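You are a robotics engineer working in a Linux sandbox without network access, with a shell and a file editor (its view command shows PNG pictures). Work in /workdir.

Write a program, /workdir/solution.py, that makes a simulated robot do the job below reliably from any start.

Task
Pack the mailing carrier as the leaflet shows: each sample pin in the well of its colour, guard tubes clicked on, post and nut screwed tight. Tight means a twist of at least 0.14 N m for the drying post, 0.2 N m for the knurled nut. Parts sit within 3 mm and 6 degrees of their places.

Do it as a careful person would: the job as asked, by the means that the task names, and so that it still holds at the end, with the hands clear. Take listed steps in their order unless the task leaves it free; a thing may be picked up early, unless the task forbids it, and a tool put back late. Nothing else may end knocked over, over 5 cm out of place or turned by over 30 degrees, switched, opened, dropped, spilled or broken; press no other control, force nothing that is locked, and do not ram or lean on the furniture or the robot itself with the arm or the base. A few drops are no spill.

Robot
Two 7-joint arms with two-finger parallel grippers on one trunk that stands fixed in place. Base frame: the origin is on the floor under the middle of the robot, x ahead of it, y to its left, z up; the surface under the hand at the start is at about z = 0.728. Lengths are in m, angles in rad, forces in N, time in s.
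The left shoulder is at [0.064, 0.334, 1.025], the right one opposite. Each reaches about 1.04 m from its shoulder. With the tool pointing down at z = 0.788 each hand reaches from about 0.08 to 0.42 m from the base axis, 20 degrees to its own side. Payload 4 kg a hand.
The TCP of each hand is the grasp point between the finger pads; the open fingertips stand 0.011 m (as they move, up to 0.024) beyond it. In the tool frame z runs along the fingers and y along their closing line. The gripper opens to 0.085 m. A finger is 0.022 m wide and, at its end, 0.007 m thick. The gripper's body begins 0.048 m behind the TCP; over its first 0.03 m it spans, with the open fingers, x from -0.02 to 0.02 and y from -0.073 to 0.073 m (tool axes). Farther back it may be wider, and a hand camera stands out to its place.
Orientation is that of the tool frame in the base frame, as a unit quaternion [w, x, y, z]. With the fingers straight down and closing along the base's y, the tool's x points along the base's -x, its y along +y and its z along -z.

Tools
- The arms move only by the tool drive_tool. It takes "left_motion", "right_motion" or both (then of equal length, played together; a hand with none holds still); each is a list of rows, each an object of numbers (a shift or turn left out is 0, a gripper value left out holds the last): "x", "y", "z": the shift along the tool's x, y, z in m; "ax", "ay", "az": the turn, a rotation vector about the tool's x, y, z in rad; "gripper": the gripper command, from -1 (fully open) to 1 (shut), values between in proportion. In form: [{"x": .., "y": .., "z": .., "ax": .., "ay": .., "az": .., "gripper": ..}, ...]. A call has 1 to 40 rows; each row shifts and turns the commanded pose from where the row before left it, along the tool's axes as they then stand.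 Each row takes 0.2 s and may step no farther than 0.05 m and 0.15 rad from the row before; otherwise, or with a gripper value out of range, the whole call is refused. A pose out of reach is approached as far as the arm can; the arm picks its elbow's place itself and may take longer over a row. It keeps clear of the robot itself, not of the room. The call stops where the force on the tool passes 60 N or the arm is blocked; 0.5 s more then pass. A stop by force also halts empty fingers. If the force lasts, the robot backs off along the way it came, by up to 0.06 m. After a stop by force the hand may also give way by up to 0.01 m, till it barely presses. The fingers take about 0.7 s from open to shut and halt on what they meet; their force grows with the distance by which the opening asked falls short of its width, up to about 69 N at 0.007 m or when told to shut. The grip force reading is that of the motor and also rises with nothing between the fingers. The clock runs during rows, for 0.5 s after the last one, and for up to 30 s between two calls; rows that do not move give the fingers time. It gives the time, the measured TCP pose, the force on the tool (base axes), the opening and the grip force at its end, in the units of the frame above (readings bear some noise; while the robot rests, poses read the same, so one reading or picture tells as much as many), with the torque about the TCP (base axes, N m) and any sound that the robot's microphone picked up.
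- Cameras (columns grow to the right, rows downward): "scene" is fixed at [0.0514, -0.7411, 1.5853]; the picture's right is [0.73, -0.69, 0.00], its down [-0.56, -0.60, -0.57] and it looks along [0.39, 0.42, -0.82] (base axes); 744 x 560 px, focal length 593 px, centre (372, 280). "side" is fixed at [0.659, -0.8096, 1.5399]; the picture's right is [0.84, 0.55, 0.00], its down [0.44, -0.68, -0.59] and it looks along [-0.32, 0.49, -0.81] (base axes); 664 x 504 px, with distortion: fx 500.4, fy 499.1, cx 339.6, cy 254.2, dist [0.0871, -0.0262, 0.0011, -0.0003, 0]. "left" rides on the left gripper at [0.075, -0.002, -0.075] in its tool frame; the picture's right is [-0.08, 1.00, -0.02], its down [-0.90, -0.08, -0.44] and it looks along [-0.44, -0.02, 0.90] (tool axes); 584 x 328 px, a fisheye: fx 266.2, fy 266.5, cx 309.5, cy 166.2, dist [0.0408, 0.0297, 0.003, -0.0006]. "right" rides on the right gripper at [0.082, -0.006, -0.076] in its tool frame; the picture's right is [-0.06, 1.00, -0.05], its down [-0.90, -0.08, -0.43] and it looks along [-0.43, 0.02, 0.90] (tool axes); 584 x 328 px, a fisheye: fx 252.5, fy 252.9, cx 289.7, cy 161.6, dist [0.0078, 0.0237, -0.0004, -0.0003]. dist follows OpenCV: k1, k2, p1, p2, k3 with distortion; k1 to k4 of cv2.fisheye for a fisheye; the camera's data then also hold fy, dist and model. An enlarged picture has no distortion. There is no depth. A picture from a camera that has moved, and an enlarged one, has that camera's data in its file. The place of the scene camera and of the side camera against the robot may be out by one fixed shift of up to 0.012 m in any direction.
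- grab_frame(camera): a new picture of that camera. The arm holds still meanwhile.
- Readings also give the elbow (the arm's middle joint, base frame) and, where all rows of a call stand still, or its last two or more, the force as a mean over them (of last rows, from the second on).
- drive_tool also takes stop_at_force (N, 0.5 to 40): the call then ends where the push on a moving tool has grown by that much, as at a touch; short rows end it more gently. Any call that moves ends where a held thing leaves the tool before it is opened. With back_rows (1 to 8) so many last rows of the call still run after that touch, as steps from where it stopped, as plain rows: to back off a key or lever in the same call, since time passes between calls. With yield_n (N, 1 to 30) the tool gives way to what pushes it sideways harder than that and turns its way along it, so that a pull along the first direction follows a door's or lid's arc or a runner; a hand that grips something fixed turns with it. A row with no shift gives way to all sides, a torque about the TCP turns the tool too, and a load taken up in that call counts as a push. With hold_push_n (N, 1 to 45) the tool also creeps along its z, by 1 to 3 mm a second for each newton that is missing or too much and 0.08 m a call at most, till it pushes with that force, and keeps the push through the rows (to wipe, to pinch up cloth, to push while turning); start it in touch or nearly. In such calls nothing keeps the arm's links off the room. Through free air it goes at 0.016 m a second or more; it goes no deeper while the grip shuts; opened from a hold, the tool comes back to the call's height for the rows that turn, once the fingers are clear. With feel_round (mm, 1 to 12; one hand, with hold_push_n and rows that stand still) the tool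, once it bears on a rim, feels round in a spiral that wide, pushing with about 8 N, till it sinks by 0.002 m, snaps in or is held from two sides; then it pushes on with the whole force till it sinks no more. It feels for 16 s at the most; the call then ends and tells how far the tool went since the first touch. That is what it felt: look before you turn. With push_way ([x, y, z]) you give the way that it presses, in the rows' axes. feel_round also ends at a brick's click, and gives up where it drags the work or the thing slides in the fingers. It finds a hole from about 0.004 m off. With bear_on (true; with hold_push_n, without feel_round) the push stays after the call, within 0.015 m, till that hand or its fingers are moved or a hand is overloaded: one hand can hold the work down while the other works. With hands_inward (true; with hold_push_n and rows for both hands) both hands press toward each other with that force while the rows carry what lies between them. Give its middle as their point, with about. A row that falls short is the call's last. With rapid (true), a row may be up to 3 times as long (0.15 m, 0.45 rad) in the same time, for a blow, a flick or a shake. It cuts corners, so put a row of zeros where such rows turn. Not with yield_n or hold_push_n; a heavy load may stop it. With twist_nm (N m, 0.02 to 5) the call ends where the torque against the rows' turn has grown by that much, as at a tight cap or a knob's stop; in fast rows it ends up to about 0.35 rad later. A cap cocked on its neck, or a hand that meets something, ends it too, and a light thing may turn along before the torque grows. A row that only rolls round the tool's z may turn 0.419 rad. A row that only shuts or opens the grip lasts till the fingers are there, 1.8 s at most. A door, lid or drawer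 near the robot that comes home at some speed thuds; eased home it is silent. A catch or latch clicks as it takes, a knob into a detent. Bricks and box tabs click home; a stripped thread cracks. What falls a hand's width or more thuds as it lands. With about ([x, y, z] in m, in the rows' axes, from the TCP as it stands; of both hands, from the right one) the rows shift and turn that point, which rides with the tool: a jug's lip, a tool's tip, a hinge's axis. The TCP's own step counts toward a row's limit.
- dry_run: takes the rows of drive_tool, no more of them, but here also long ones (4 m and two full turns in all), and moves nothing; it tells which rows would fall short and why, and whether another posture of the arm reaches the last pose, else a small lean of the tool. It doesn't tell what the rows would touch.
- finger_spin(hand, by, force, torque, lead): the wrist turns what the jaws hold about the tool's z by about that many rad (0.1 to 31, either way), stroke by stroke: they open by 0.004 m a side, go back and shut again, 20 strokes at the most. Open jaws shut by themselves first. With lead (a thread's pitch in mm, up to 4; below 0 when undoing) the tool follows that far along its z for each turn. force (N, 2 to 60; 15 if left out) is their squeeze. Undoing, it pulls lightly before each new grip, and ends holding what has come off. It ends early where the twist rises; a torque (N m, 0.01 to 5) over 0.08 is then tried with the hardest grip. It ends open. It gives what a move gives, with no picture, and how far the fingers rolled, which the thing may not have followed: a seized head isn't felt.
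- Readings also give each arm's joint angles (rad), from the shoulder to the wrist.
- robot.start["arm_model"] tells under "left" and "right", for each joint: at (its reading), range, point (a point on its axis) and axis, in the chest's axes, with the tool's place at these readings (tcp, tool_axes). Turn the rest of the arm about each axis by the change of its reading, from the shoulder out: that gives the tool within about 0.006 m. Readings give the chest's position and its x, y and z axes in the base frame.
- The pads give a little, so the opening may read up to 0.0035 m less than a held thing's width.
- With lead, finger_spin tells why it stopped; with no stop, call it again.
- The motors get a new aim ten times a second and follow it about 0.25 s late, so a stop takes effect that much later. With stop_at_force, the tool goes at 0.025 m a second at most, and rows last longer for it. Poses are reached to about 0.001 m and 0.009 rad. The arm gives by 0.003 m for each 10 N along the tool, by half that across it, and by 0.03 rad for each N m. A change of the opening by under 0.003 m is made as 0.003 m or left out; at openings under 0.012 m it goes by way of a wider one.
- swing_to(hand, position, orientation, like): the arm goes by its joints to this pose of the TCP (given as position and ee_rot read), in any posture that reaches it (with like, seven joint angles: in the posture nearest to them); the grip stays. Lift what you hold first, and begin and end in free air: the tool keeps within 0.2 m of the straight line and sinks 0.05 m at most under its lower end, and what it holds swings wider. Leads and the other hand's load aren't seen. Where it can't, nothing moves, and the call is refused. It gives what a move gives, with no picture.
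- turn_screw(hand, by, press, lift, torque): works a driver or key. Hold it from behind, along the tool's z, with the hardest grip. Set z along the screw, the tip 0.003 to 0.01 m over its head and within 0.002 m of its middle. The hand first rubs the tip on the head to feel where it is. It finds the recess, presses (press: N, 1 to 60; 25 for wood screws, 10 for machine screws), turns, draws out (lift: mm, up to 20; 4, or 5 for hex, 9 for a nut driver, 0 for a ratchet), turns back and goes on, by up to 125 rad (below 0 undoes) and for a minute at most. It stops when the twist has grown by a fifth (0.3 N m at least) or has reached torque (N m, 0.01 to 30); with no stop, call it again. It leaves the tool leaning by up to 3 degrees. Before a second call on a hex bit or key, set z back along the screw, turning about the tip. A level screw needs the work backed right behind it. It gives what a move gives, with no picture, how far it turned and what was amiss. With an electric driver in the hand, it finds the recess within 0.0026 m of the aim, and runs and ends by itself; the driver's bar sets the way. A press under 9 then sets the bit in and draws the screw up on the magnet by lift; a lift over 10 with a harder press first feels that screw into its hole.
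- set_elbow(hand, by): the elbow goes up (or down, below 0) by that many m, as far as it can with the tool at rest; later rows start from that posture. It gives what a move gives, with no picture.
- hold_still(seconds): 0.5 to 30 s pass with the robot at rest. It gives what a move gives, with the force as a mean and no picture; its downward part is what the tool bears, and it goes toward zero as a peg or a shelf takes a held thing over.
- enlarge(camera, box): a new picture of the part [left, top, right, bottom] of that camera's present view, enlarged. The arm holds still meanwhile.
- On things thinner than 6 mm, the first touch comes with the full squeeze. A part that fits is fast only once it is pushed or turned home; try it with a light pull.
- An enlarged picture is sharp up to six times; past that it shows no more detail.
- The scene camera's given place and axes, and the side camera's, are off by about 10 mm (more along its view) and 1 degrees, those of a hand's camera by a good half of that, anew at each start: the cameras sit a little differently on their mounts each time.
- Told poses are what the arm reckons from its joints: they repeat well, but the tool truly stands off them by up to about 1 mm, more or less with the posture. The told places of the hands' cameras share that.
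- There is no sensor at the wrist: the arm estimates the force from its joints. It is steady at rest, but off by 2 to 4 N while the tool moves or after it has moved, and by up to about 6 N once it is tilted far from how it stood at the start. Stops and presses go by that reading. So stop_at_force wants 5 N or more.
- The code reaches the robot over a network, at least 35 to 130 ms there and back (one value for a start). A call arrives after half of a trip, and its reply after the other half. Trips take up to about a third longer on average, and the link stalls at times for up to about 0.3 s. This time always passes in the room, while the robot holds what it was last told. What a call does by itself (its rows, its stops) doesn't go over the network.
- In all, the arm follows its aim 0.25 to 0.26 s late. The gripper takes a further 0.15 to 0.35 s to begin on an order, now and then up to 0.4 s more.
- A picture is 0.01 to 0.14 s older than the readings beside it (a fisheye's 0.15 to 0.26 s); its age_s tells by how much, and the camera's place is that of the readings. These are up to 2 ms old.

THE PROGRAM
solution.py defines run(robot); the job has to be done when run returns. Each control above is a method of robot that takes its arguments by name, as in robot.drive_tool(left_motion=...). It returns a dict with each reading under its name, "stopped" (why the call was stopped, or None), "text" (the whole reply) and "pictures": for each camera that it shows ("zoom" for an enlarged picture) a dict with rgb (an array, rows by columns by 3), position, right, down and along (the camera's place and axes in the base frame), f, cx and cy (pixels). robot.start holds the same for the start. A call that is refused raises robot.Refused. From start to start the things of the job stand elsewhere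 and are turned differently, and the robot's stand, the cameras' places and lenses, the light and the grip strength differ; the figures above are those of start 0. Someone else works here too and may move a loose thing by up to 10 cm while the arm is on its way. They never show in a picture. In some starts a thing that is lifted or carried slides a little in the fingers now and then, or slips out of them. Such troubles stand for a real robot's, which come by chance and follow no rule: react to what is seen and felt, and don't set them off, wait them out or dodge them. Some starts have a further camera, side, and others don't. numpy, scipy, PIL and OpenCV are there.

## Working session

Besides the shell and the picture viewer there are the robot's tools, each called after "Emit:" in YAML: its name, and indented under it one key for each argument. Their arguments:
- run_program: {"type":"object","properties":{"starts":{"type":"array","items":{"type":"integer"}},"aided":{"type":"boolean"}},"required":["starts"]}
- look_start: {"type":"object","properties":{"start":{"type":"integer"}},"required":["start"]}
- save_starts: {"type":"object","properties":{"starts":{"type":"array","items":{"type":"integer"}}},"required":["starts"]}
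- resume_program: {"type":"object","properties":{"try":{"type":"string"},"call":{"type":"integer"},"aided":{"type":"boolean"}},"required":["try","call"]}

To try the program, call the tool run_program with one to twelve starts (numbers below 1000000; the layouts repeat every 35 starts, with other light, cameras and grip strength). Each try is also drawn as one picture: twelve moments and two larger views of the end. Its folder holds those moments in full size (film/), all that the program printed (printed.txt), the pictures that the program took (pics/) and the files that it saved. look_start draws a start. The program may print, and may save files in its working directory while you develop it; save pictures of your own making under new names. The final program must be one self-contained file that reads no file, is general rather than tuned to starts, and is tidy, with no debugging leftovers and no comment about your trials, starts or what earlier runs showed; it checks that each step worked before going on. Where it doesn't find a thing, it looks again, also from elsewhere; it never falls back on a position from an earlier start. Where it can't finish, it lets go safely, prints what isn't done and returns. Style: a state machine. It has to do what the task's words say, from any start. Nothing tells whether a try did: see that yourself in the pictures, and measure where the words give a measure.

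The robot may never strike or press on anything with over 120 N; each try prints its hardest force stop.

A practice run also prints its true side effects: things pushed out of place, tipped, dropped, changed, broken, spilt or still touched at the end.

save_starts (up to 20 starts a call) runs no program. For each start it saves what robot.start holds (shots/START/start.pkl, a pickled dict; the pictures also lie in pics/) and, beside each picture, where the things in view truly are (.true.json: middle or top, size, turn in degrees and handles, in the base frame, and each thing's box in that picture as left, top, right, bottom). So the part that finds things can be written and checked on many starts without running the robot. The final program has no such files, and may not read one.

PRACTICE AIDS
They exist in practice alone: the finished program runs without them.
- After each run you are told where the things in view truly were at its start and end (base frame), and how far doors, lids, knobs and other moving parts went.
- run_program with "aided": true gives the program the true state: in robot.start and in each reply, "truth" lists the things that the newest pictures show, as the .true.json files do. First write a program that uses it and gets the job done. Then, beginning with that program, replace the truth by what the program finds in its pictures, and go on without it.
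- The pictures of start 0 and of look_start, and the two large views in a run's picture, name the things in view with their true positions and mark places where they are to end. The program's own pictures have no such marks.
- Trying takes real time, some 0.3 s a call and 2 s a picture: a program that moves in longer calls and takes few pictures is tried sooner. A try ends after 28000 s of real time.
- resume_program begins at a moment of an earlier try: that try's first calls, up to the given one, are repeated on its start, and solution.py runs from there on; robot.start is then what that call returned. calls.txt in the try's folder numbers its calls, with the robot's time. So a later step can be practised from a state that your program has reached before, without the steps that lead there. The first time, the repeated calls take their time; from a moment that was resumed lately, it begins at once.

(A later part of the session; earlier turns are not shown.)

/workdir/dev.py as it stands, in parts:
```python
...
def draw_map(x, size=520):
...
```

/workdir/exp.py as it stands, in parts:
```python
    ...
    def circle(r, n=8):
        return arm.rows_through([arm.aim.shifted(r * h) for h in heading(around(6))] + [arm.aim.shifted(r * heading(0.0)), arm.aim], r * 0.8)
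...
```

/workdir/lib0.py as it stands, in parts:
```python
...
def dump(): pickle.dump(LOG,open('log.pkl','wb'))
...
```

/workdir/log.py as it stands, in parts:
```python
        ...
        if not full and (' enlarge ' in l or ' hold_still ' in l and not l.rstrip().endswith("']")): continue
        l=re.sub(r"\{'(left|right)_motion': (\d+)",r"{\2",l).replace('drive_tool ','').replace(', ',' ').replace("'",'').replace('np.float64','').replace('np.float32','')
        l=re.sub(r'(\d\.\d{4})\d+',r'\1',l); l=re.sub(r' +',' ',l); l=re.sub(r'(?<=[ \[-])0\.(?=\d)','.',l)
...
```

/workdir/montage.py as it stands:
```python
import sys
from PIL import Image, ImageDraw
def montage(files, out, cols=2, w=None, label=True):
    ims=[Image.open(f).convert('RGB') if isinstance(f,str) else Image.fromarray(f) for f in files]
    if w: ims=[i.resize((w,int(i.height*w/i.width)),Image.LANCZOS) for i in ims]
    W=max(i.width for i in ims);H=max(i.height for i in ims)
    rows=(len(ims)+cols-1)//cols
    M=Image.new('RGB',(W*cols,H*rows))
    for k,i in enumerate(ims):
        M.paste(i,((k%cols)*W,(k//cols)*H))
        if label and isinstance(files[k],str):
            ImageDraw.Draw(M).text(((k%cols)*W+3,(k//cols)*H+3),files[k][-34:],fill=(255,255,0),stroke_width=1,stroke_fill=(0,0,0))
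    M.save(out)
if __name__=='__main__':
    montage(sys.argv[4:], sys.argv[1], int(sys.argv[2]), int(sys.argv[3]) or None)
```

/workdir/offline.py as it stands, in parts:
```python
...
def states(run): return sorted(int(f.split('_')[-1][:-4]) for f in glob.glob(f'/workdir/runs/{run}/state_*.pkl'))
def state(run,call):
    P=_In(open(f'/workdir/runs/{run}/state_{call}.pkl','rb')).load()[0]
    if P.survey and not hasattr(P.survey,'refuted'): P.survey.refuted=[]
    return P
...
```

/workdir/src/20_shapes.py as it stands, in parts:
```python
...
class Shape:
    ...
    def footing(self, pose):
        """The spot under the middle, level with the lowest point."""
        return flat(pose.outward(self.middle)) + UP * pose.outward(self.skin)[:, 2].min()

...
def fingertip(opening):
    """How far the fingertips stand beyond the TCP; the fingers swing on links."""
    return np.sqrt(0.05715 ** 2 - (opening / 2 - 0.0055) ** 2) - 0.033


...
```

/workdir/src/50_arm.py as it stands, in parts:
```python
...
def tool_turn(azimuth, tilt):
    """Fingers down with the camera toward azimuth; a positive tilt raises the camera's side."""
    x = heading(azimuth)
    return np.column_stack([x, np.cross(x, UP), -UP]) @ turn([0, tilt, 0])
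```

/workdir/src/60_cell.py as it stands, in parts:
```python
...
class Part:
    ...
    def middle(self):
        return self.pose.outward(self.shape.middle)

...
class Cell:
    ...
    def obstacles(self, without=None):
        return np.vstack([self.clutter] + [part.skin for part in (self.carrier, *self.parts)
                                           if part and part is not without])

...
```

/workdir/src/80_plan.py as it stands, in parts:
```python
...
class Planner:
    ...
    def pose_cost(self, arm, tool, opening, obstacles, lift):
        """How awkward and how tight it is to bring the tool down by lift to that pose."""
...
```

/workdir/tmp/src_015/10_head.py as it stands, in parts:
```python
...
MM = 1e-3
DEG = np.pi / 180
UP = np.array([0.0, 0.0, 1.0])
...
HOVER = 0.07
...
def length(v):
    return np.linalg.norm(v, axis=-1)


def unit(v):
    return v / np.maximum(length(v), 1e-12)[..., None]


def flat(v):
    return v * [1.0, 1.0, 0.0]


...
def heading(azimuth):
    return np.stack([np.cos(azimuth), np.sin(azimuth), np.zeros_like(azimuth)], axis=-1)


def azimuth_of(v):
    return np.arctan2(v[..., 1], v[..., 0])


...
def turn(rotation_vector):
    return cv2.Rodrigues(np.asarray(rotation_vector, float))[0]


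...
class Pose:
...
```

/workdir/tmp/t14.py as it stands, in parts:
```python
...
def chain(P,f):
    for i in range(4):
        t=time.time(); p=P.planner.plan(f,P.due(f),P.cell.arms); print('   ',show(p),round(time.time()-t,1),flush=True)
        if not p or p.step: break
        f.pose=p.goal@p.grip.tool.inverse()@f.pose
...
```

```bash
cd /workdir && cat src/75_survey.py src/45_stereo.py
```

```text
# ---------------------------------------------------------------------------------------------
# Keeping track of the loose parts
# ---------------------------------------------------------------------------------------------

class Survey:
    """Looks for the loose parts and maps the table round them."""

    HEIGHT, PITCH, TILE = 0.43, 0.23, 0.085

    def __init__(self, cell, shapes, hues, steps):
        self.cell, self.shapes, self.hues, self.steps = cell, shapes, hues, steps
        self.edges, self.eyes = np.empty((2, 0, 3))
        self.sheet, self.along = np.empty((0, 3)), np.array([0.0, 1.0, 0.0])
        self.mapped, self.refuted = [], []
        self.fallen = set()

    def doubts(self, part):
        """How often a close look has shown nothing where that part seems to be."""
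        return sum(other.kind == part.kind and other.pose.axis @ part.pose.axis > 0.9
                   and near_any(other.middle, [part.middle], 8 * MM) for other in self.refuted)

    def shortfall(self, sort):
        return (sum(step.sort == sort for step in self.steps)
                - sum(part.sort == sort for part in self.cell.parts if part.support and self.doubts(part) < 2))

    def missing(self):
        return sum(max(self.shortfall(sort), 0) for sort in {step.sort for step in self.steps})

    def astray(self, kind):
        """Whether a part of that kind has been lost, so that it may rest anywhere and in any way."""
        return kind in self.fallen or any(part.kind == kind and not part.support for part in self.cell.parts)

    def identify(self, arm, picture, kind, fit):
        """The part that a fit stands for, or None if its outline, colour or place is not that kind's."""
        if fit.support < (0.5 if fit.pose.lying else 0.6) or fit.shown < 0.35:
            return None
        shape, carrier = self.shapes[kind], self.cell.carrier
        if kind == "nut" and not fit.pose.lying:
            fit = fit_collar(picture, shape, fit)
        hue, saturation = tint(picture, shape, fit.pose, shape.skin)
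        own_hue, palest, deepest = COLOURS[kind]
        if not palest <= saturation <= deepest or (own_hue is not None and hue_gap(hue, own_hue) > 20):
            return None
        if palest and paint_evidence(picture, shape, fit.pose, hue, saturation) < 0.72:
            return None
        well = int(hue_gap(hue, self.hues[arm]).argmin()) if kind == "pin" else None
        part = Part(kind, shape, fit.pose, well, fit.support)
        aboard = self.cell.aboard(part)
        if aboard and not (part.footing[2] < self.highest_rest(kind, well) and carrier.bears(part)):
            return None
        if kind != "tube" or fit.pose.lying:
            return part
        mouth = mouth_evidence(picture, shape, fit.pose) > 0.028
        if fit.pose.upright:
            return None if mouth else part
        # A tube's mouth is a bare ring, so anything else that fits in its place is the likelier.
        return replace(part, support=0.5 + 0.1 * fit.support) if mouth and not aboard else None

    def highest_rest(self, kind, well=None):
        """The level up to which a part that is still wanted may have come to rest on the carrier."""
        return self.cell.table + max((step.seat[2] + (HANDLING[kind].entry + 5) * MM for step in self.steps
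                                      if step.kind == kind and well in (None, step.well)), default=0.0)

    def examine(self, arm, picture, part):
        """A known part as the picture shows it, or None if it is not there."""
        fit = fit_resting(picture, part.shape, part.pose, thorough=True, screens=[self.cell.carrier])
        return self.identify(arm, picture, part.kind, fit)

    def stances(self, kind):
        if not self.astray(kind):
            return [LYING if kind == "tube" else STANDING]
        return [STANDING, LYING, LEANING] + [UPSIDE_DOWN] * (kind == "tube")

    def finds(self, arm, picture, kind, ground, half, likely):
        """The parts of that kind that rest in the square round ground, in places that are likely."""
        shape = self.shapes[kind]
        for turns in self.stances(kind):
            for _, guess in likely_poses(picture, shape, turns, ground, half)[:25]:
                if likely(Part(kind, shape, guess)):
                    measure = fit_lying_tube if kind == "tube" and guess.lying else fit_resting
                    fit = measure(picture, shape, guess, screens=[self.cell.carrier])
                    if fit and fit.shown > 0.6:
                        yield self.identify(arm, picture, kind, fit)

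    def discover(self, arm, picture, kind, centre, half):
        """The parts of that kind in the square round centre: on the table or, if astray, on the carrier."""
        sheet, carrier = cKDTree(self.sheet), self.cell.carrier

        def in_the_open(part):
            sight = np.linspace(part.middle, picture.camera.p, 80)
            return (sheet.query(sight)[0].min() > 8 * MM and not carrier.envelops(sight, 0.0).any()
                    and (self.astray(kind) or not carrier.overlaps(part)))

        ground = flat(centre) + UP * self.cell.table
        yield from self.finds(arm, picture, kind, ground + UP * (0.012 if kind == "post" else 0.004), half, in_the_open)
        if self.astray(kind) and np.abs(ground - carrier.pose.p).max() < half + carrier.shape.radius:
            for level in np.arange(0.02, self.highest_rest(kind) - ground[2], 0.01)[-6:]:
                yield from self.finds(arm, picture, kind, ground + UP * level, half, carrier.bears)

    def confirm(self, arm, part):
        """Measures a part from close by; its height is in doubt. Returns what stands in its place, or None."""
        picture, finds = arm.look(part.middle, part.shape.reach + 0.02), []
        guesses = (replace(part, pose=part.pose.shifted(UP * rise * MM)) for rise in sorted(range(-12, 13, 4), key=abs))
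        for find in filter(None, itertools.chain((self.examine(arm, picture, guess) for guess in guesses),
                                                 self.discover(arm, picture, part.kind, part.middle, 0.025))
                           if picture else ()):
            finds.append(find)
            if find.support > 0.75:
                break
        found, part.support = max(finds, key=lambda find: find.support, default=None), 0.0
        if found:
            self.cell.parts = [other for other in self.cell.parts
                               if other is not part and not found.overlaps(other)] + [found]
            self.refuted = [other for other in self.refuted if not found.overlaps(other)]
        else:
            self.refuted.append(part)
        return found

    def in_plain_view(self, picture, part):
        points = part.skin[::7]
        shown = picture.shows(points)
        for other in (self.cell.carrier, *self.cell.parts) if shown.any() else ():
            if other is not part and other.support:
                shown &= ~other.hides(points, picture.camera.p)
        return shown.mean() > 0.9

    def scan(self, arm, centre, half):
        """Looks at the square round centre, and brings the list of parts up to date."""
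        picture = arm.look(flat(centre) + UP * (self.cell.table + 0.02), 1.25 * half + 0.015)
        if picture is None:
            return
        known = [part for part in self.cell.parts
                 if np.abs(flat(part.middle - centre)).max() < half - 0.01 and self.in_plain_view(picture, part)]
        finds = [self.examine(arm, picture, part) for part in known]
        for kind in {step.kind for step in self.steps}:
            finds += self.discover(arm, picture, kind, centre, half)
        for part in known:
            part.support = 0.0
        for find in sorted(filter(None, finds), key=lambda find: -find.support):
            self.note(find, picture.camera.p)
        self.cell.parts = [part for part in self.cell.parts if part.support or self.shortfall(part.sort) > 0]
        self.redraw()

    def note(self, find, eye):
        """Enters a find, unless a better one in its place or on its line of sight explains what was seen."""
        sunk = max(self.cell.table - find.footing[2], 0.0)
        find.pose = find.pose.shifted(on_level(eye, find.middle, find.middle[2] + sunk) - find.middle)
        sight = find.middle + unit(eye - find.middle) * np.arange(-0.12, 0.12, 0.003)[:, None]
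        parts = self.cell.parts
        twins = [part for part in parts if part.kind == find.kind and length(part.middle - find.middle) < 0.016]
        clashing = [part for part in parts if part.overlaps(find)]
        in_line = [part for part in parts if part.kind != "cover" and part.envelops(sight, -1 * MM).any()]
        if all(rival.support < find.support for rival in twins or clashing + in_line):
            for part in clashing:
                part.support = 0.0
            self.cell.parts = [part for part in parts if part not in twins] + [find]

    def redraw(self):
        """Makes the map of the clutter: all edges that are no part's, and the whole leaflet."""
        for part in (self.cell.carrier, *self.cell.parts):
            levels = np.linspace(part.skin[:, 2].min(), part.skin[:, 2].max(), 9)[:, None, None]
            sights = on_level(self.eyes, self.edges, levels)
            foreign = ~part.envelops(sights, 5 * MM).any(axis=0)
            self.edges, self.eyes = self.edges[foreign], self.eyes[foreign]
        self.cell.clutter = np.vstack([self.edges[self.edges[:, 2] > self.cell.table + 4 * MM], self.sheet])

    def map_from(self, arm, centre, half):
        """Takes two small steps aside, and adds to the map what the three views show."""
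        pictures, home = [arm.look(centre, half)], arm.aim
        for side in (-30 * DEG, 30 * DEG):
            arm.move(home.shifted(0.07 * heading(azimuth_of(arm.chain.shoulder - home.p) + side)))
            pictures.append(arm.look(centre, half))
        if all(pictures):
            points = relief(pictures, centre, half)
            self.edges = np.vstack([self.edges, points])
            self.eyes = np.vstack([self.eyes, np.broadcast_to(pictures[0].camera.p, points.shape)])
            self.redraw()
            self.sheet, self.along = leaflet_sheet(self.edges, self.cell.table) or (self.sheet, self.along)
            self.redraw()

    def stations(self, centre, shift):
        """Places in front of the leaflet to look down on, nearest to centre first."""
        ahead = np.cross(self.along, UP) * np.sign(self.along[1])
        base = flat(self.cell.carrier.pose.p) + UP * self.cell.table
        places = [base + self.PITCH * ((across + shift) * self.along + (row + shift) * ahead)
                  for across in range(-2, 3) for row in (0, -1, -2)]
        return sorted((place for place in places if place[0] > 0.12),
                      key=lambda place: np.hypot((place - centre) @ self.along, 1.5 * (place - centre) @ ahead))

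    def agenda(self):
        """The looks to take for what is missing: where it was last seen, then farther and farther off."""
        carrier = self.cell.carrier.pose.p
        leads = [part.middle for part in self.cell.parts if not part.support]
        centre = leads[0] if leads else carrier - [0.08, 0, 0]
        close = [partial(self.inspect, lead, None) for lead in leads]
        if near_any(carrier, leads, 0.16):
            close += [partial(self.inspect, carrier + aside, None) for aside in 0.04 * heading(around(3))]
        places = (*leads, *self.stations(centre, 0.0), *self.stations(centre, 0.5))
        return close + [partial(self.visit, place) for place in places]

    def visit(self, place):
        """Looks over the wide ground round place, and maps it if that is not yet done."""
        place = flat(place) + UP * self.cell.table
        arm = self.cell.look_down(place, self.HEIGHT)
        if arm:
            for corner in heading(around(4) + 45 * DEG):
                self.scan(arm, place + corner * self.TILE * np.sqrt(2), self.TILE + 0.01)
            if not near_any(place, self.mapped, 0.17):
                self.map_from(arm, place, 0.24)
                self.mapped.append(place)

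    def inspect(self, place, arm):
        """Looks closely at the ground round place, with that arm if it can."""
        if not near_any(place, self.mapped, 0.17):
            self.visit(place)
        arm = self.cell.look_down(flat(place) + UP * self.cell.table, 0.3, arm)
        if arm:
            self.scan(arm, place, 0.09)


# ---------------------------------------------------------------------------------------------
# Mapping what else is in the way
# ---------------------------------------------------------------------------------------------

def relief(pictures, centre, half):
    """Points on the edges of all that stands round centre, by stereo from three places above it."""
    eye = pictures[0].camera.p
    cell = (eye[2] - centre[2]) / 400
    plans, seen = [], []
    for picture in pictures:
        plan, places = picture.plan_view(centre, half, cell)
        plan = np.log(plan + 25)
        plans.append(plan - cv2.GaussianBlur(plan, (0, 0), 2.5))
        coarse = cv2.erode(picture.shows(places[::4, ::4]).astype(np.float32), np.ones((5, 5)))
        seen.append(cv2.resize(coarse, plan.shape[:2], interpolation=cv2.INTER_NEAREST))

    def energy(image):
        return cv2.blur(cv2.transform(image * image, np.ones((1, 3))), (7, 7))

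    strength = energy(plans[0])
    noise = np.percentile(strength, 40)
    slope = sum(cv2.Sobel(plans[0], -1, *order) ** 2 for order in ((1, 0), (0, 1))).sum(axis=2)
    rows, columns = np.nonzero((strength > 10 * noise) & (seen[0] > 0)
                               & (slope > 0.7 * cv2.dilate(slope, np.ones((5, 5)))))
    baselines = [(picture.camera.p - eye)[:2] / cell for picture in pictures[1:]]
    parallaxes = np.arange(-0.7, 1.9, 1 / length(baselines).max())
    costs = np.empty((len(parallaxes), len(rows)), np.float32)
    for cost, parallax in zip(costs, parallaxes):
        total, views = 0.05, 0.05
        for plan, shown, baseline in zip(plans[1:], seen[1:], baselines):
            shift = np.column_stack([np.eye(2), baseline * parallax])
            other, shown = (cv2.warpAffine(image, shift, plan.shape[:2]) for image in (plan, shown))
            unlike = energy(other - plans[0])[rows, columns] / (strength + energy(other))[rows, columns]
            total += np.minimum(unlike, 1.0) * (shown[rows, columns] > 0.99)
            views += shown[rows, columns] > 0.99
        cost[:] = total / views
    best, each = np.clip(costs.argmin(axis=0), 1, len(costs) - 2), np.arange(len(rows))
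    before, here, after = (costs[best + k, each] for k in (-1, 0, 1))
    rival = np.where(np.abs(np.arange(len(costs))[:, None] - best) > 3, costs, 2.0).min(axis=0)
    parallax = np.interp(best + 0.5 * (before - after) / np.maximum(before - 2 * here + after, 1e-3),
                         np.arange(len(costs)), parallaxes)
    points = (eye + (places[rows, columns] - eye) / (1 + parallax[:, None]))[(here < 0.22) & (rival > here + 0.13)]
    points = points[cKDTree(points).query_ball_point(points, 6 * MM, return_length=True) >= 10]
    points = points[np.unique(np.round(points / (3 * MM)), axis=0, return_index=True)[1]]
    return points[cKDTree(points).query_ball_point(points, 0.025, return_length=True) >= 12]


def leaflet_sheet(points, table):
    """Finds the leaning sheet among the points. Returns points all over it and its level direction."""
    high = points[points[:, 2] > table + 0.03]
    if len(high) < 60:
        return None
    triples = np.random.default_rng(0).choice(high, (400, 3))
    normals = unit(np.cross(triples[:, 1] - triples[:, 0], triples[:, 2] - triples[:, 0]))
    near = np.abs(high @ normals.T - (triples[:, 0] * normals).sum(axis=1)) < 6 * MM
    near &= (np.abs(normals[:, 2]) > 0.1) & (np.abs(normals[:, 2]) < 0.8)
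    sheet = high[near[:, near.sum(axis=0).argmax()]]
    if len(sheet) < 60:
        return None
    middle = sheet.mean(axis=0)
    normal = np.linalg.svd(sheet - middle, full_matrices=False)[2][2]
    along = unit(np.cross(normal, UP))
    slope = np.cross(along, normal)
    spread = np.sort((sheet - middle) @ along)
    run = max(np.split(spread, np.nonzero(np.diff(spread) > 0.07)[0] + 1), key=len)
    return np.array([middle + along * side + slope * (table + height - middle[2]) / slope[2]
                     for side in np.arange(run[0] - 0.015, run[-1] + 0.02, 0.01)
                     for height in np.arange(0.004, LEAFLET_HEIGHT, 0.008)]), along
```

```bash
cd /workdir && cat plantest.py; grep -n "def draw_map" -A22 dev.py; sed -n 60,136p src/20_shapes.py
```

```text
exec(open('/workdir/dev.py').read())
class R: pass
for s in map(int,sys.argv[1:]):
    x=pickle.load(open(f'tmp/scene{s}.pkl','rb')); r=R(); r.start=pickle.load(open(f'shots/{s}/start.pkl','rb'))
    P=Packer(r); cell=P.cell; sc=x['scale']; shapes={k:v.scaled(sc) for k,v in SHAPES.items()}
    cell.carrier=Part('base',shapes['base'],Pose(*x['base'])); cell.table=x['base'][0][2]
    P.steps=leaflet_steps(sc); P.planner=Planner(cell,sc); P.survey=sv=Survey(cell,shapes,{},P.steps)
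    cell.parts=[Part(k,shapes[k],Pose(p,R_),w) for k,w,p,R_ in x['parts']]
    cell.clutter=np.vstack([x['edges'][x['edges'][:,2]>cell.table+4*MM],x['sheet']])
    for st in list(P.steps):
        if sv.shortfall(st.sort)>0: P.steps.remove(st)
    sv.inspect=lambda *a:None; out=[]; t0=time.time()
    while P.steps and len(out)<36:
        try: P.choose()
        except Setback as e: out.append(f'FAIL {e} {[np.round(p.middle*1e3) for p in cell.parts if p.kind==P.steps[0].kind]}'); break
        pl=P.plan; part=pl.part; a=pl.grip.arm; P.planner.note_place(part.footing); a.tool=pl.goal
        t=lambda T:round(np.arcsin(T.R[2,0])/DEG)
        out.append(f"{part.kind[0]}{a.side[0].upper()}{t(pl.grip.tool)}"+('e' if pl.grip.width>.03 and part.kind=='tube' else '')+('' if pl.step else f">{t(pl.goal)}")+f"({pl.cost%10:.1f})")
        if os.environ.get('V'): print(out[-1],part.middle,part.pose.axis,'to',pl.footing,a.chain.posture(pl.grip.tool),a.chain.posture(pl.goal))
        if pl.step:
            cell.carrier.shape=cell.carrier.shape.joined(part.shape,pl.step.seat); cell.parts.remove(part); P.steps.remove(pl.step)
        else: part.pose=pl.goal@pl.grip.tool.inverse()@part.pose
    print(s,round(time.time()-t0),'s',' '.join(out),flush=True)
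29:def draw_map(x, size=520):
30-    B=x['base'][0]; im=np.zeros((size,size,3),np.uint8); k=size*1.0
31-    uv=lambda p:(int(size*.43-(p[1]-B[1])*k),int(size*.5-(p[0]-B[0])*k))
32-    for p in x['sheet']: cv2.circle(im,uv(p),0,(120,0,120),-1)
33-    pts=x['edges']
34-    for p in pts[np.argsort(pts[:,2])]:
35-        h=(p[2]-B[2])*1e3
36-        col=(60,60,60) if h<-8 else (160,160,160) if h<4 else (0,120,255) if h<12.5 else (0,255,255) if h<22 else (0,255,0) if h<50 else (255,255,0) if h<120 else (255,120,0) if h<200 else (255,0,0)
37-        cv2.circle(im,uv(p),1,col,-1)
38-    for kind,well,p,R in x['parts']+[('base',None,*x['base'])]:
39-        sh=SHAPES.get(kind,SHAPES['pin']).scaled(x['scale'])
40-        cv2.polylines(im,[cv2.convexHull(np.array([uv(q) for q in Pose(p,R).outward(sh.skin)]))],True,(255,255,255),1)
41-        cv2.putText(im,kind[0]+('' if well is None else str(well)),uv(p+[0,-.018,0]),0,.4,(255,150,150),1)
42-    return im

    def __init__(self, *lathes):
        self.lathes = lathes
        self.radius = max(lathe.radius for lathe in lathes)
        self.height = max(lathe.outside[-1, 1] + lathe.at[2] for lathe in lathes)
        self.middle = UP * self.height / 2
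        self.reach = np.hypot(self.radius, self.height / 2)

    def scaled(self, scale):
        return Shape(*(lathe.scaled(scale) for lathe in self.lathes))

    def joined(self, other, at):
        return Shape(*self.lathes, *(Lathe(lathe.outside, lathe.bore, lathe.at + at, 1.0)
                                     for lathe in other.lathes))

    @cached_property
    def skin(self):
        return np.vstack([lathe.skin() for lathe in self.lathes])

    def envelops(self, points, margin):
        x, y, z = np.moveaxis(points - self.middle, -1, 0)
        return (np.hypot(x, y) < self.radius + margin) & (np.abs(z) < self.height / 2 + 2 * margin)

    def contains(self, points):
        return np.any([lathe.contains(points) for lathe in self.lathes], axis=0)

    def hides(self, points, eye):
        ways = unit(eye - points)
        clear = np.maximum(((self.middle - points) * ways).sum(axis=1) - self.reach, 0.0)
        sight = points[:, None] + ways[:, None] * (clear[:, None] + self.SIGHT_STEPS)[..., None]
        within = self.envelops(sight, 0.0)
        within[within] = self.contains(sight[within])
        return within.any(axis=1)

    def edges(self, pose, eye):
        """The edges that show from eye when the shape stands at pose."""
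        eye = pose.inward(eye)
        points, tangents = map(np.vstack, zip(*(lathe.edges(eye) for lathe in self.lathes)))
        shown = ~self.hides(points, eye)
        return pose.outward(points[shown]), tangents[shown] @ pose.R.T

    def footing(self, pose):
        """The spot under the middle, level with the lowest point."""
        return flat(pose.outward(self.middle)) + UP * pose.outward(self.skin)[:, 2].min()

    def resting(self, R, spot):
        """The pose with that turn and that footing."""
        return Pose(spot - self.footing(Pose(np.zeros(3), R)), R)


WELL_CIRCLE, WELL_FLOOR, WELL_TOP = 45.0, 19.7, 29.5

SHAPES = {
    "base": Shape(
        Lathe([(69.95, 1.1), (69.95, 14.7), (60.9, 14.7), (60.9, 18.2), (59.5, WELL_FLOOR),
               (3.7, WELL_FLOOR), (3.7, 31.1), (2.8, 32.5)]),
        *(Lathe([(12.62, WELL_FLOOR), (12.62, WELL_TOP)],
                bore=[(7.74, WELL_FLOOR), (7.74, 28.5), (8.86, WELL_TOP)],
                at=WELL_CIRCLE * heading(angle)) for angle in around(6))),
    "pin": Shape(Lathe([(6.6, 0), (7.55, 1), (7.55, 9.7), (11.25, 9.7), (11.25, 19.7), (7.97, 19.7),
                        (7.97, 25.4), (6.85, 26.5), (1.5, 26.5), (1.5, 32), (0.56, 32), (0.56, 45)])),
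    "tube": Shape(Lathe([(11.2, 0), (11.2, 28.2), (11.2, 32.55), (10.23, 33.5)])),
    "post": Shape(Lathe([(12.14, 0), (12.14, 15.1), (12.14, 51.1), (12.14, 70.4), (3.7, 70.4),
                         (3.7, 107.7), (2.8, 108.9)])),
    "cover": Shape(Lathe([(64.7, 0), (64.7, 77.4), (17.8, 77.4), (17.8, 93)], bore=[(4.4, 77.4), (4.4, 93)])),
    "washer": Shape(Lathe([(13.03, 0), (13.03, 8.35)],
                          bore=[(5.15, 0), (4.16, 0.8), (4.16, 7.55), (5.15, 8.35)])),
    "nut": Shape(Lathe([(9, 0), (9, 4.5), (13.9, 4.5), (13.9, 17.5)],
                       bore=[(5.3, 0), (4.15, 1.1), (4.15, 17.5)])),
}


def fingertip(opening):
    """How far the fingertips stand beyond the TCP; the fingers swing on links."""
    return np.sqrt(0.05715 ** 2 - (opening / 2 - 0.0055) ** 2) - 0.033
```

```bash
cd /workdir && ls runs | tr '\n' ' '; cat > tmp/t21.py <<'E'
exec(open('/workdir/offline.py').read())
L={}
for d in sorted(glob.glob('runs/01[3-7]_start*')):
    run=os.path.basename(d); s=int(run.split('start')[1].split('_')[0]); S=states(run)
    if not S or S[0]>450: continue
    try: P=state(run,S[0])
    except Exception as e: continue
    L[s%35]=(run,S[0],P)
print(sorted((k,v[0],v[1]) for k,v in L.items()))
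ims=[]
allim=np.zeros((700,900,3),np.uint8); abim=np.zeros((700,900,3),np.uint8)
col=dict(pin=(255,80,80),tube=(255,255,255),post=(0,255,0),cover=(0,200,255),washer=(255,140,0),nut=(255,255,0))
for k,(run,c,P) in sorted(L.items()):
    cell=P.cell; B=cell.carrier.pose.p; al=P.survey.along*np.sign(P.survey.along[1]); ah=np.cross(al,UP)
    sh=P.survey.sheet; low=sh[sh[:,2]<cell.table+0.01]
    print(k,np.round(B,3),round(azimuth_of(ah)/DEG),'sheet',np.round(((low-B)@ah).mean(),3),np.round(((low-B)@al).min(),2),np.round(((low-B)@al).max(),2), 'far',np.round(sorted([min(length(flat(p.middle-a.chain.shoulder)) for a in cell.arms) for p in cell.parts])[-3:],2))
    for p in cell.parts:
        d=p.middle-B; cv2.circle(allim,(int(450-d@al*1000),int(300-d@ah*1000)),5 if p.kind!='cover' else 9,col[p.kind],1 if p.kind=='cover' else -1)
        cv2.circle(abim,(int(450-p.middle[1]*800),int(850-p.middle[0]*800)),4 if p.kind!='cover' else 9,col[p.kind],1 if p.kind=='cover' else -1)
    cv2.circle(abim,(int(450-B[1]*800),int(850-B[0]*800)),12,(255,0,255),1)
cv2.circle(allim,(450,300),70,(255,0,255),1)
for y in (-.334,.334): cv2.circle(abim,(int(450-y*800),int(850-.064*800)),int(.72*800),(90,90,90),1)
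Image.fromarray(np.hstack([allim,abim])).save('tmp/layouts.png')
pickle.dump({k:v[:2] for k,v in L.items()},open('tmp/layouts.pkl','wb'))
E
python tmp/t21.py
```

```text
002_start0 003_start0 004_start0 005_start4 006_start1 007_start0 007_start10 007_start11 007_start2 007_start3 007_start4 007_start5 007_start6 007_start7 007_start8 007_start9 008_start10 008_start11 009_start10 009_start11 009_start4 010_start10 011_start0 011_start1 011_start10 011_start11 011_start2 011_start5 012_start5 013_start5 014_start3 014_start4 014_start6 014_start7 014_start8 014_start9 015_start35 015_start36 015_start37 015_start38 015_start39 015_start40 015_start41 015_start42 015_start43 015_start44 015_start45 015_start46 016_start39 017_start12 017_start13 017_start14 017_start15 017_start16 017_start17 017_start18 017_start19 017_start20 017_start21 017_start22 017_start23 [(0, '015_start35', 180), (1, '015_start36', 120), (2, '015_start37', 280), (3, '015_start38', 140), (4, '016_start39', 329), (5, '015_start40', 262), (6, '015_start41', 198), (7, '015_start42', 357), (8, '015_start43', 147), (9, '015_start44', 153), (10, '015_start45', 147), (11, '015_start46', 116), (12, '017_start12', 145), (13, '017_start13', 290), (14, '017_start14', 141), (15, '017_start15', 116), (16, '017_start16', 146), (17, '017_start17', 143), (18, '017_start18', 119), (19, '017_start19', 145), (20, '017_start20', 116), (21, '017_start21', 116), (22, '017_start22', 130), (23, '017_start23', 144)]
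0 [ 0.508 -0.238  0.728] 7 sheet 0.155 -0.15 0.28 far [0.51 0.52 0.54]
1 [ 0.604 -0.101  0.739] 41 sheet 0.175 -0.3 0.13 far [0.72 0.72 0.79]
2 [ 0.656 -0.018  0.737] 45 sheet 0.16 -0.2 0.23 far [0.66 0.75 0.8 ]
3 [0.595 0.076 0.723] 39 sheet 0.19 -0.27 0.17 far [0.74 0.76 0.83]
4 [ 0.563 -0.003  0.735] 45 sheet 0.236 -0.33 0.1 far [0.69 0.75 0.79]
5 [ 0.623 -0.06   0.721] 43 sheet 0.121 -0.17 0.31 far [0.67 0.67 0.74]
6 [0.664 0.049 0.738] 47 sheet 0.194 -0.21 0.21 far [0.75 0.85 0.88]
7 [0.615 0.014 0.725] 47 sheet 0.171 -0.28 0.19 far [0.68 0.74 0.76]
8 [ 0.66  -0.088  0.738] 43 sheet 0.11 -0.28 0.18 far [0.7  0.74 0.75]
9 [0.634 0.207 0.725] 45 sheet 0.128 -0.22 0.25 far [0.71 0.73 0.81]
10 [ 0.492 -0.028  0.729] -1 sheet 0.17 -0.23 0.2 far [0.5  0.51 0.54]
11 [ 0.606 -0.019  0.734] 41 sheet 0.181 -0.13 0.29 far [0.66 0.73 0.81]
12 [ 0.568 -0.066  0.739] -7 sheet 0.186 -0.26 0.23 far [0.59 0.61 0.66]
13 [0.633 0.05  0.74 ] 49 sheet 0.243 -0.27 0.2 far [0.8  0.8  0.84]
14 [ 0.59  -0.059  0.728] -2 sheet 0.104 -0.13 0.31 far [0.52 0.53 0.58]
15 [ 0.601 -0.048  0.73 ] 31 sheet 0.232 -0.17 0.25 far [0.74 0.76 0.78]
16 [0.589 0.133 0.727] 49 sheet 0.16 -0.25 0.18 far [0.71 0.75 0.75]
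17 [ 0.599 -0.005  0.721] 6 sheet 0.139 -0.22 0.25 far [0.55 0.59 0.62]
18 [0.629 0.041 0.731] 46 sheet 0.205 -0.2 0.27 far [0.69 0.82 0.82]
19 [ 0.653 -0.004  0.722] 2 sheet 0.128 -0.12 0.35 far [0.6  0.61 0.61]
20 [0.701 0.038 0.724] 38 sheet 0.133 -0.11 0.32 far [0.8  0.84 0.89]
21 [ 0.598 -0.071  0.721] 42 sheet 0.182 -0.15 0.33 far [0.71 0.71 0.81]
22 [0.646 0.12  0.727] 47 sheet 0.12 -0.18 0.28 far [0.62 0.67 0.8 ]
23 [0.622 0.105 0.74 ] 41 sheet 0.2 -0.21 0.26 far [0.72 0.77 0.84]
```

View /workdir/tmp/layouts.png

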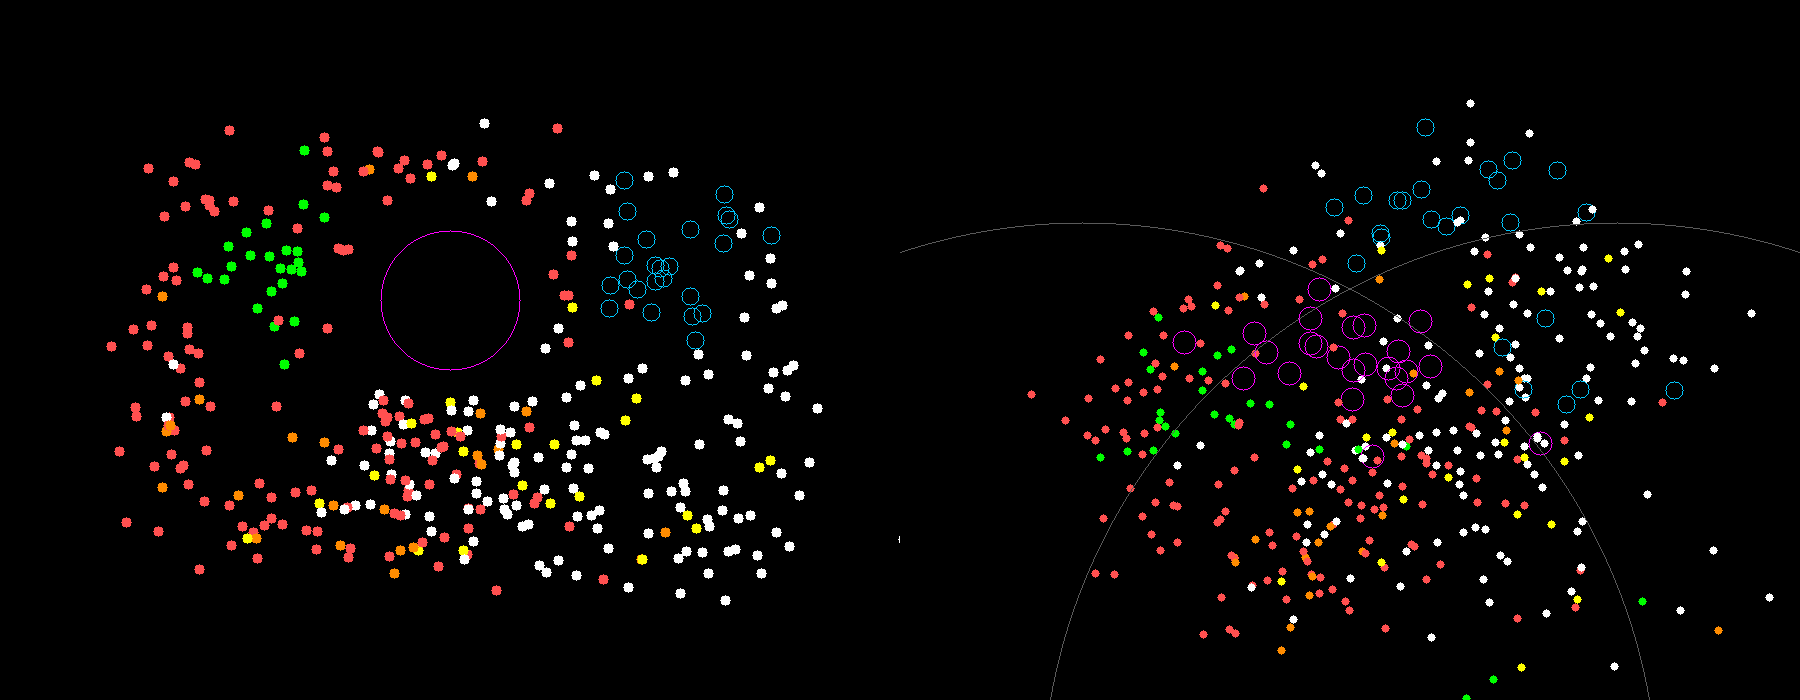

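```bash
cd /workdir && cat >> offline.py <<'E'
def map_of(P,size=600,marks=()):
    c=P.cell; x=dict(base=(c.carrier.pose.p,c.carrier.pose.R),sheet=P.survey.sheet,edges=P.survey.edges,scale=P.planner.mm/MM,parts=[(p.kind,p.well,p.pose.p,p.pose.R) for p in c.parts])
    im=draw_map(x,size); B=c.carrier.pose.p; uv=lambda p:(int(size*.43-(p[1]-B[1])*size),int(size*.5-(p[0]-B[0])*size))
    for p in P.planner.free_places: cv2.drawMarker(im,uv(p),(255,255,255),0,7)
    for p,col in marks: cv2.circle(im,uv(p),2,col,-1)
    return im
E
cat > tmp/t22.py <<'E'
exec(open('/workdir/offline.py').read())
ims=[]
for s,c in ((13,827),(20,696),(23,732)):
    run=f'017_start{s}'; c=min(x for x in states(run) if x>=c); P=state(run,c); cell=P.cell
    cov=[p for p in cell.parts if p.kind=='cover'][0]
    F=P.planner.free_places+[cov.footing]
    spots=np.array([a+(b-a)*t for a,b in itertools.combinations(F,2) for t in (0,.25,.5,.75)])
    room=cKDTree(flat(cell.obstacles(cov))).query(flat(spots))[0]-cov.shape.radius
    ims.append(map_of(P,600,[(p,(255,0,255)) for p in spots[room>0.008]]))
Image.fromarray(np.hstack(ims)).save('tmp/maps.png')
E
python tmp/t22.py
```

```text
(no output)
```

View /workdir/tmp/maps.png

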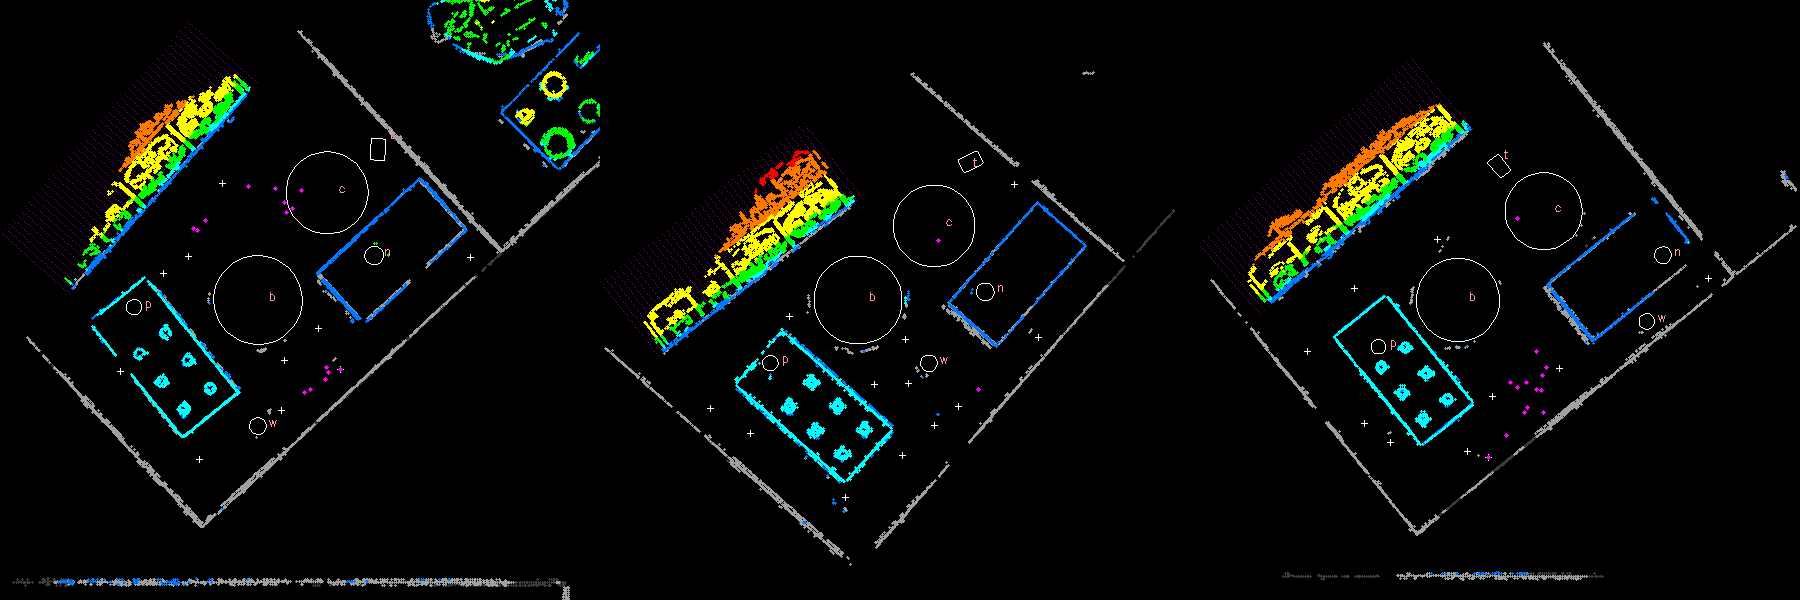

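```bash
cd /workdir && python montage.py tmp/m.png 3 600 runs/017_start13/film/11_* runs/017_start20/film/11_* runs/017_start23/film/11_*
```

```text
(no output)
```

View /workdir/tmp/m.png

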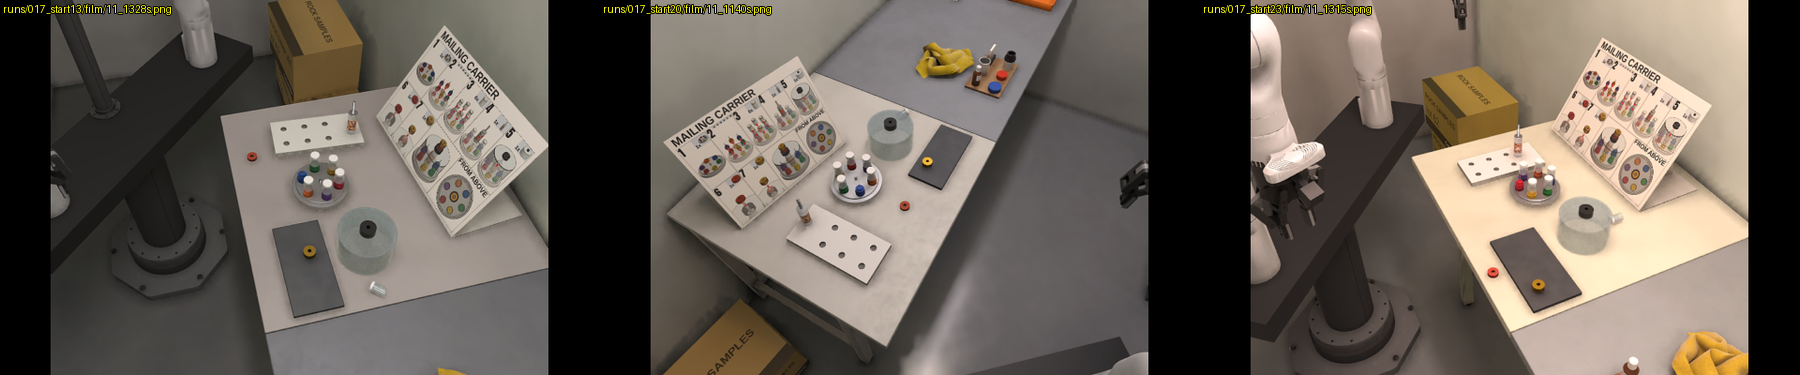

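```bash
cd /workdir && cat > tmp/t23.py <<'E'
exec(open('/workdir/offline.py').read())
for s,c in ((13,827),(20,696),(23,732)):
    run=f'017_start{s}'; c=min(x for x in states(run) if x>=c); P=state(run,c); cell=P.cell
    t=[p for p in cell.parts if p.kind=='tube' and p.support][0]; obs=cell.obstacles(t); ax=t.pose.axis; out=[]
    for arm in cell.arms:
      for az,tilt,roll in itertools.product(range(0,360,10),range(-60,61,10),range(-40,41,8)):
        R=tool_turn(azimuth_of(ax)+az*DEG,tilt*DEG); R=turn(heading(azimuth_of(ax)+az*DEG)*roll*DEG)@R
        skew=np.arcsin(abs(unit(flat(R[:,1]))@ax)); span=0.0224*np.cos(skew)+0.0335*np.sin(skew) if skew>1 else 0.0224*(1+.25*skew)
        corner=11*MM*abs(R[2,0])+(span/2+9*MM)*abs(R[2,1]); room=t.middle[2]-t.footing[2]-1.2*MM; bite=min((corner-room)/R[2,2],6*MM)
        tool=Pose(t.middle+R[:,2]*(bite-fingertip(span)),R)
        cost=P.planner.pose_cost(arm,tool,span+.006,obs,HOVER)
        if cost<np.inf: out.append((arm.side[0],az,tilt,roll,round(skew/DEG),round(bite/MM,1),round(cost,1)))
    print(s,len(out)); print(*sorted(out,key=lambda o:-o[5])[:14],sep='\n')
E
python tmp/t23.py | sed 's/np.float64//g;s/np.float32//g'
```

```text
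13 133
('r', 240, 50, 0, 60, (3.4), (2.5))
('r', 150, 10, 24, 30, (0.0), (1.6))
('r', 140, 10, 24, 40, (-0.2), (1.1))
('r', 130, 10, 24, 50, (-0.4), (1.1))
('r', 70, -40, 8, 70, (-0.5), (2.4))
('r', 250, 40, -8, 70, (-0.5), (1.7))
('r', 100, 0, 24, 80, (-0.6), (2.2))
('r', 110, 0, 24, 70, (-1.1), (1.3))
('r', 120, 0, 24, 60, (-1.4), (1.4))
('r', 140, 0, 32, 40, (-1.4), (0.9))
('r', 230, 50, 8, 50, (-1.4), (1.6))
('r', 130, 0, 32, 50, (-1.7), (0.6))
('r', 90, -10, 24, 90, (-1.8), (1.9))
('r', 100, -10, 24, 80, (-2.6), (1.1))
20 38
('r', 0, 0, 32, 0, (-0.3), (1.8))
('r', 10, 10, 32, 10, (-2.5), (2.1))
('r', 20, 10, 32, 20, (-2.8), (2.2))
('r', 0, 0, 40, 0, (-3.3), (2.2))
('r', 10, 0, 40, 10, (-3.7), (2.1))
('r', 20, 0, 40, 20, (-4.1), (1.6))
('r', 160, 20, -32, 20, (-4.9), (2.5))
('r', 340, -20, 32, 20, (-4.9), (1.8))
('r', 0, -10, 40, 0, (-5.3), (1.1))
('r', 350, -10, 40, 10, (-5.7), (1.0))
('r', 50, 20, 32, 50, (-5.9), (1.6))
('r', 30, 10, 40, 30, (-6.5), (1.1))
('r', 140, 40, -24, 40, (-7.1), (3.4))
('r', 320, -40, 24, 40, (-7.1), (3.2))
23 135
('l', 70, 40, 0, 70, (3.6), (2.8))
('l', 250, -40, 0, 70, (3.6), (3.0))
('l', 70, 50, 0, 70, (2.2), (2.1))
('l', 10, 0, 24, 10, (1.6), (1.8))
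('l', 190, 0, -24, 10, (1.6), (1.3))
('l', 20, 0, 24, 20, (1.3), (1.9))
('l', 200, 0, -24, 20, (1.3), (1.1))
('l', 210, 0, -24, 30, (1.1), (1.3))
('l', 180, 10, -24, 0, (-0.1), (1.1))
('l', 170, 10, -24, 10, (-0.4), (1.3))
('l', 190, 10, -24, 10, (-0.4), (1.3))
('l', 350, -10, 24, 10, (-0.4), (2.3))
('l', 160, 10, -24, 20, (-0.6), (2.0))
('l', 200, 10, -24, 20, (-0.6), (2.3))/workdir/tmp/t23.py:8: RuntimeWarning: invalid value encountered in arcsin
  skew=np.arcsin(abs(unit(flat(R[:,1]))@ax)); span=0.0224*np.cos(skew)+0.0335*np.sin(skew) if skew>1 else 0.0224*(1+.25*skew)
```

```bash
cd /workdir && grep -n "def fit_held" -A22 src/30_vision.py; grep -n "def fit_resting" -A22 src/30_vision.py; grep -n "def best_fit" -A14 src/30_vision.py; grep -l "cost 2[5-9]\.\|cost 3[0-9]\." runs/01[67]_*/spy.txt; sed -n 60,137p src/10_head.py
```

```text
148:def best_fit(picture, shape, guesses, play, enough=0.85, **options):
149-    """Fits from one guess after another, until a fit has support enough."""
150-    fits = []
151-    for guess in guesses:
152-        fits.append(fit_pose(picture, shape, guess, play, **options))
153-        if fits[-1].support > enough:
154-            break
155-    return max(fits, key=lambda fit: fit.support)
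156-
157-
    return np.arange(count) * 2 * np.pi / count


def wrapped(angle):
    return (angle + np.pi) % (2 * np.pi) - np.pi


def angle_between(a, b):
    return np.arctan2(length(np.cross(a, b)), a @ b)


def on_level(eye, points, level):
    """Where the lines from eye through the points cross the level plane of that height."""
    return eye + (points - eye) * (level - eye[..., 2:]) / (points - eye)[..., 2:]


def turn(rotation_vector):
    return cv2.Rodrigues(np.asarray(rotation_vector, float))[0]


def turn_vector(matrix):
    return Rotation.from_matrix(matrix).as_rotvec()


def turn_onto(a, b):
    """The smallest rotation that takes the direction a to the direction b."""
    axis = np.cross(a, b)
    if length(axis) < 1e-9:
        axis = np.cross(a, [0.6, 0.8, 0.1])
    return turn(unit(axis) * angle_between(a, b))


@dataclass(frozen=True, eq=False)
class Pose:
    p: np.ndarray
    R: np.ndarray

    @property
    def axis(self):
        return self.R[:, 2]

    @property
    def upright(self):
        return self.axis[2] > 0.7

    @property
    def lying(self):
        return abs(self.axis[2]) <= 0.7

    def close_to(self, other):
        return length(self.p - other.p) < 0.1 and length(turn_vector(self.R.T @ other.R)) < 0.3

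    def outward(self, points):
        return points @ self.R.T + self.p

    def inward(self, points):
        return (points - self.p) @ self.R

    def __matmul__(self, other):
        return Pose(self.outward(other.p), self.R @ other.R)

    def inverse(self):
        return Pose(-self.p @ self.R, self.R.T)

    def shifted(self, by):
        return Pose(self.p + by, self.R)

    def turned(self, matrix, about):
        return Pose(about + matrix @ (self.p - about), matrix @ self.R)

    def rolled(self, angle):
        return Pose(self.p, self.R @ turn(UP * angle))

    def toward(self, other, share):
        return Pose(self.p + share * (other.p - self.p),
                    self.R @ turn(share * turn_vector(self.R.T @ other.R)))
```

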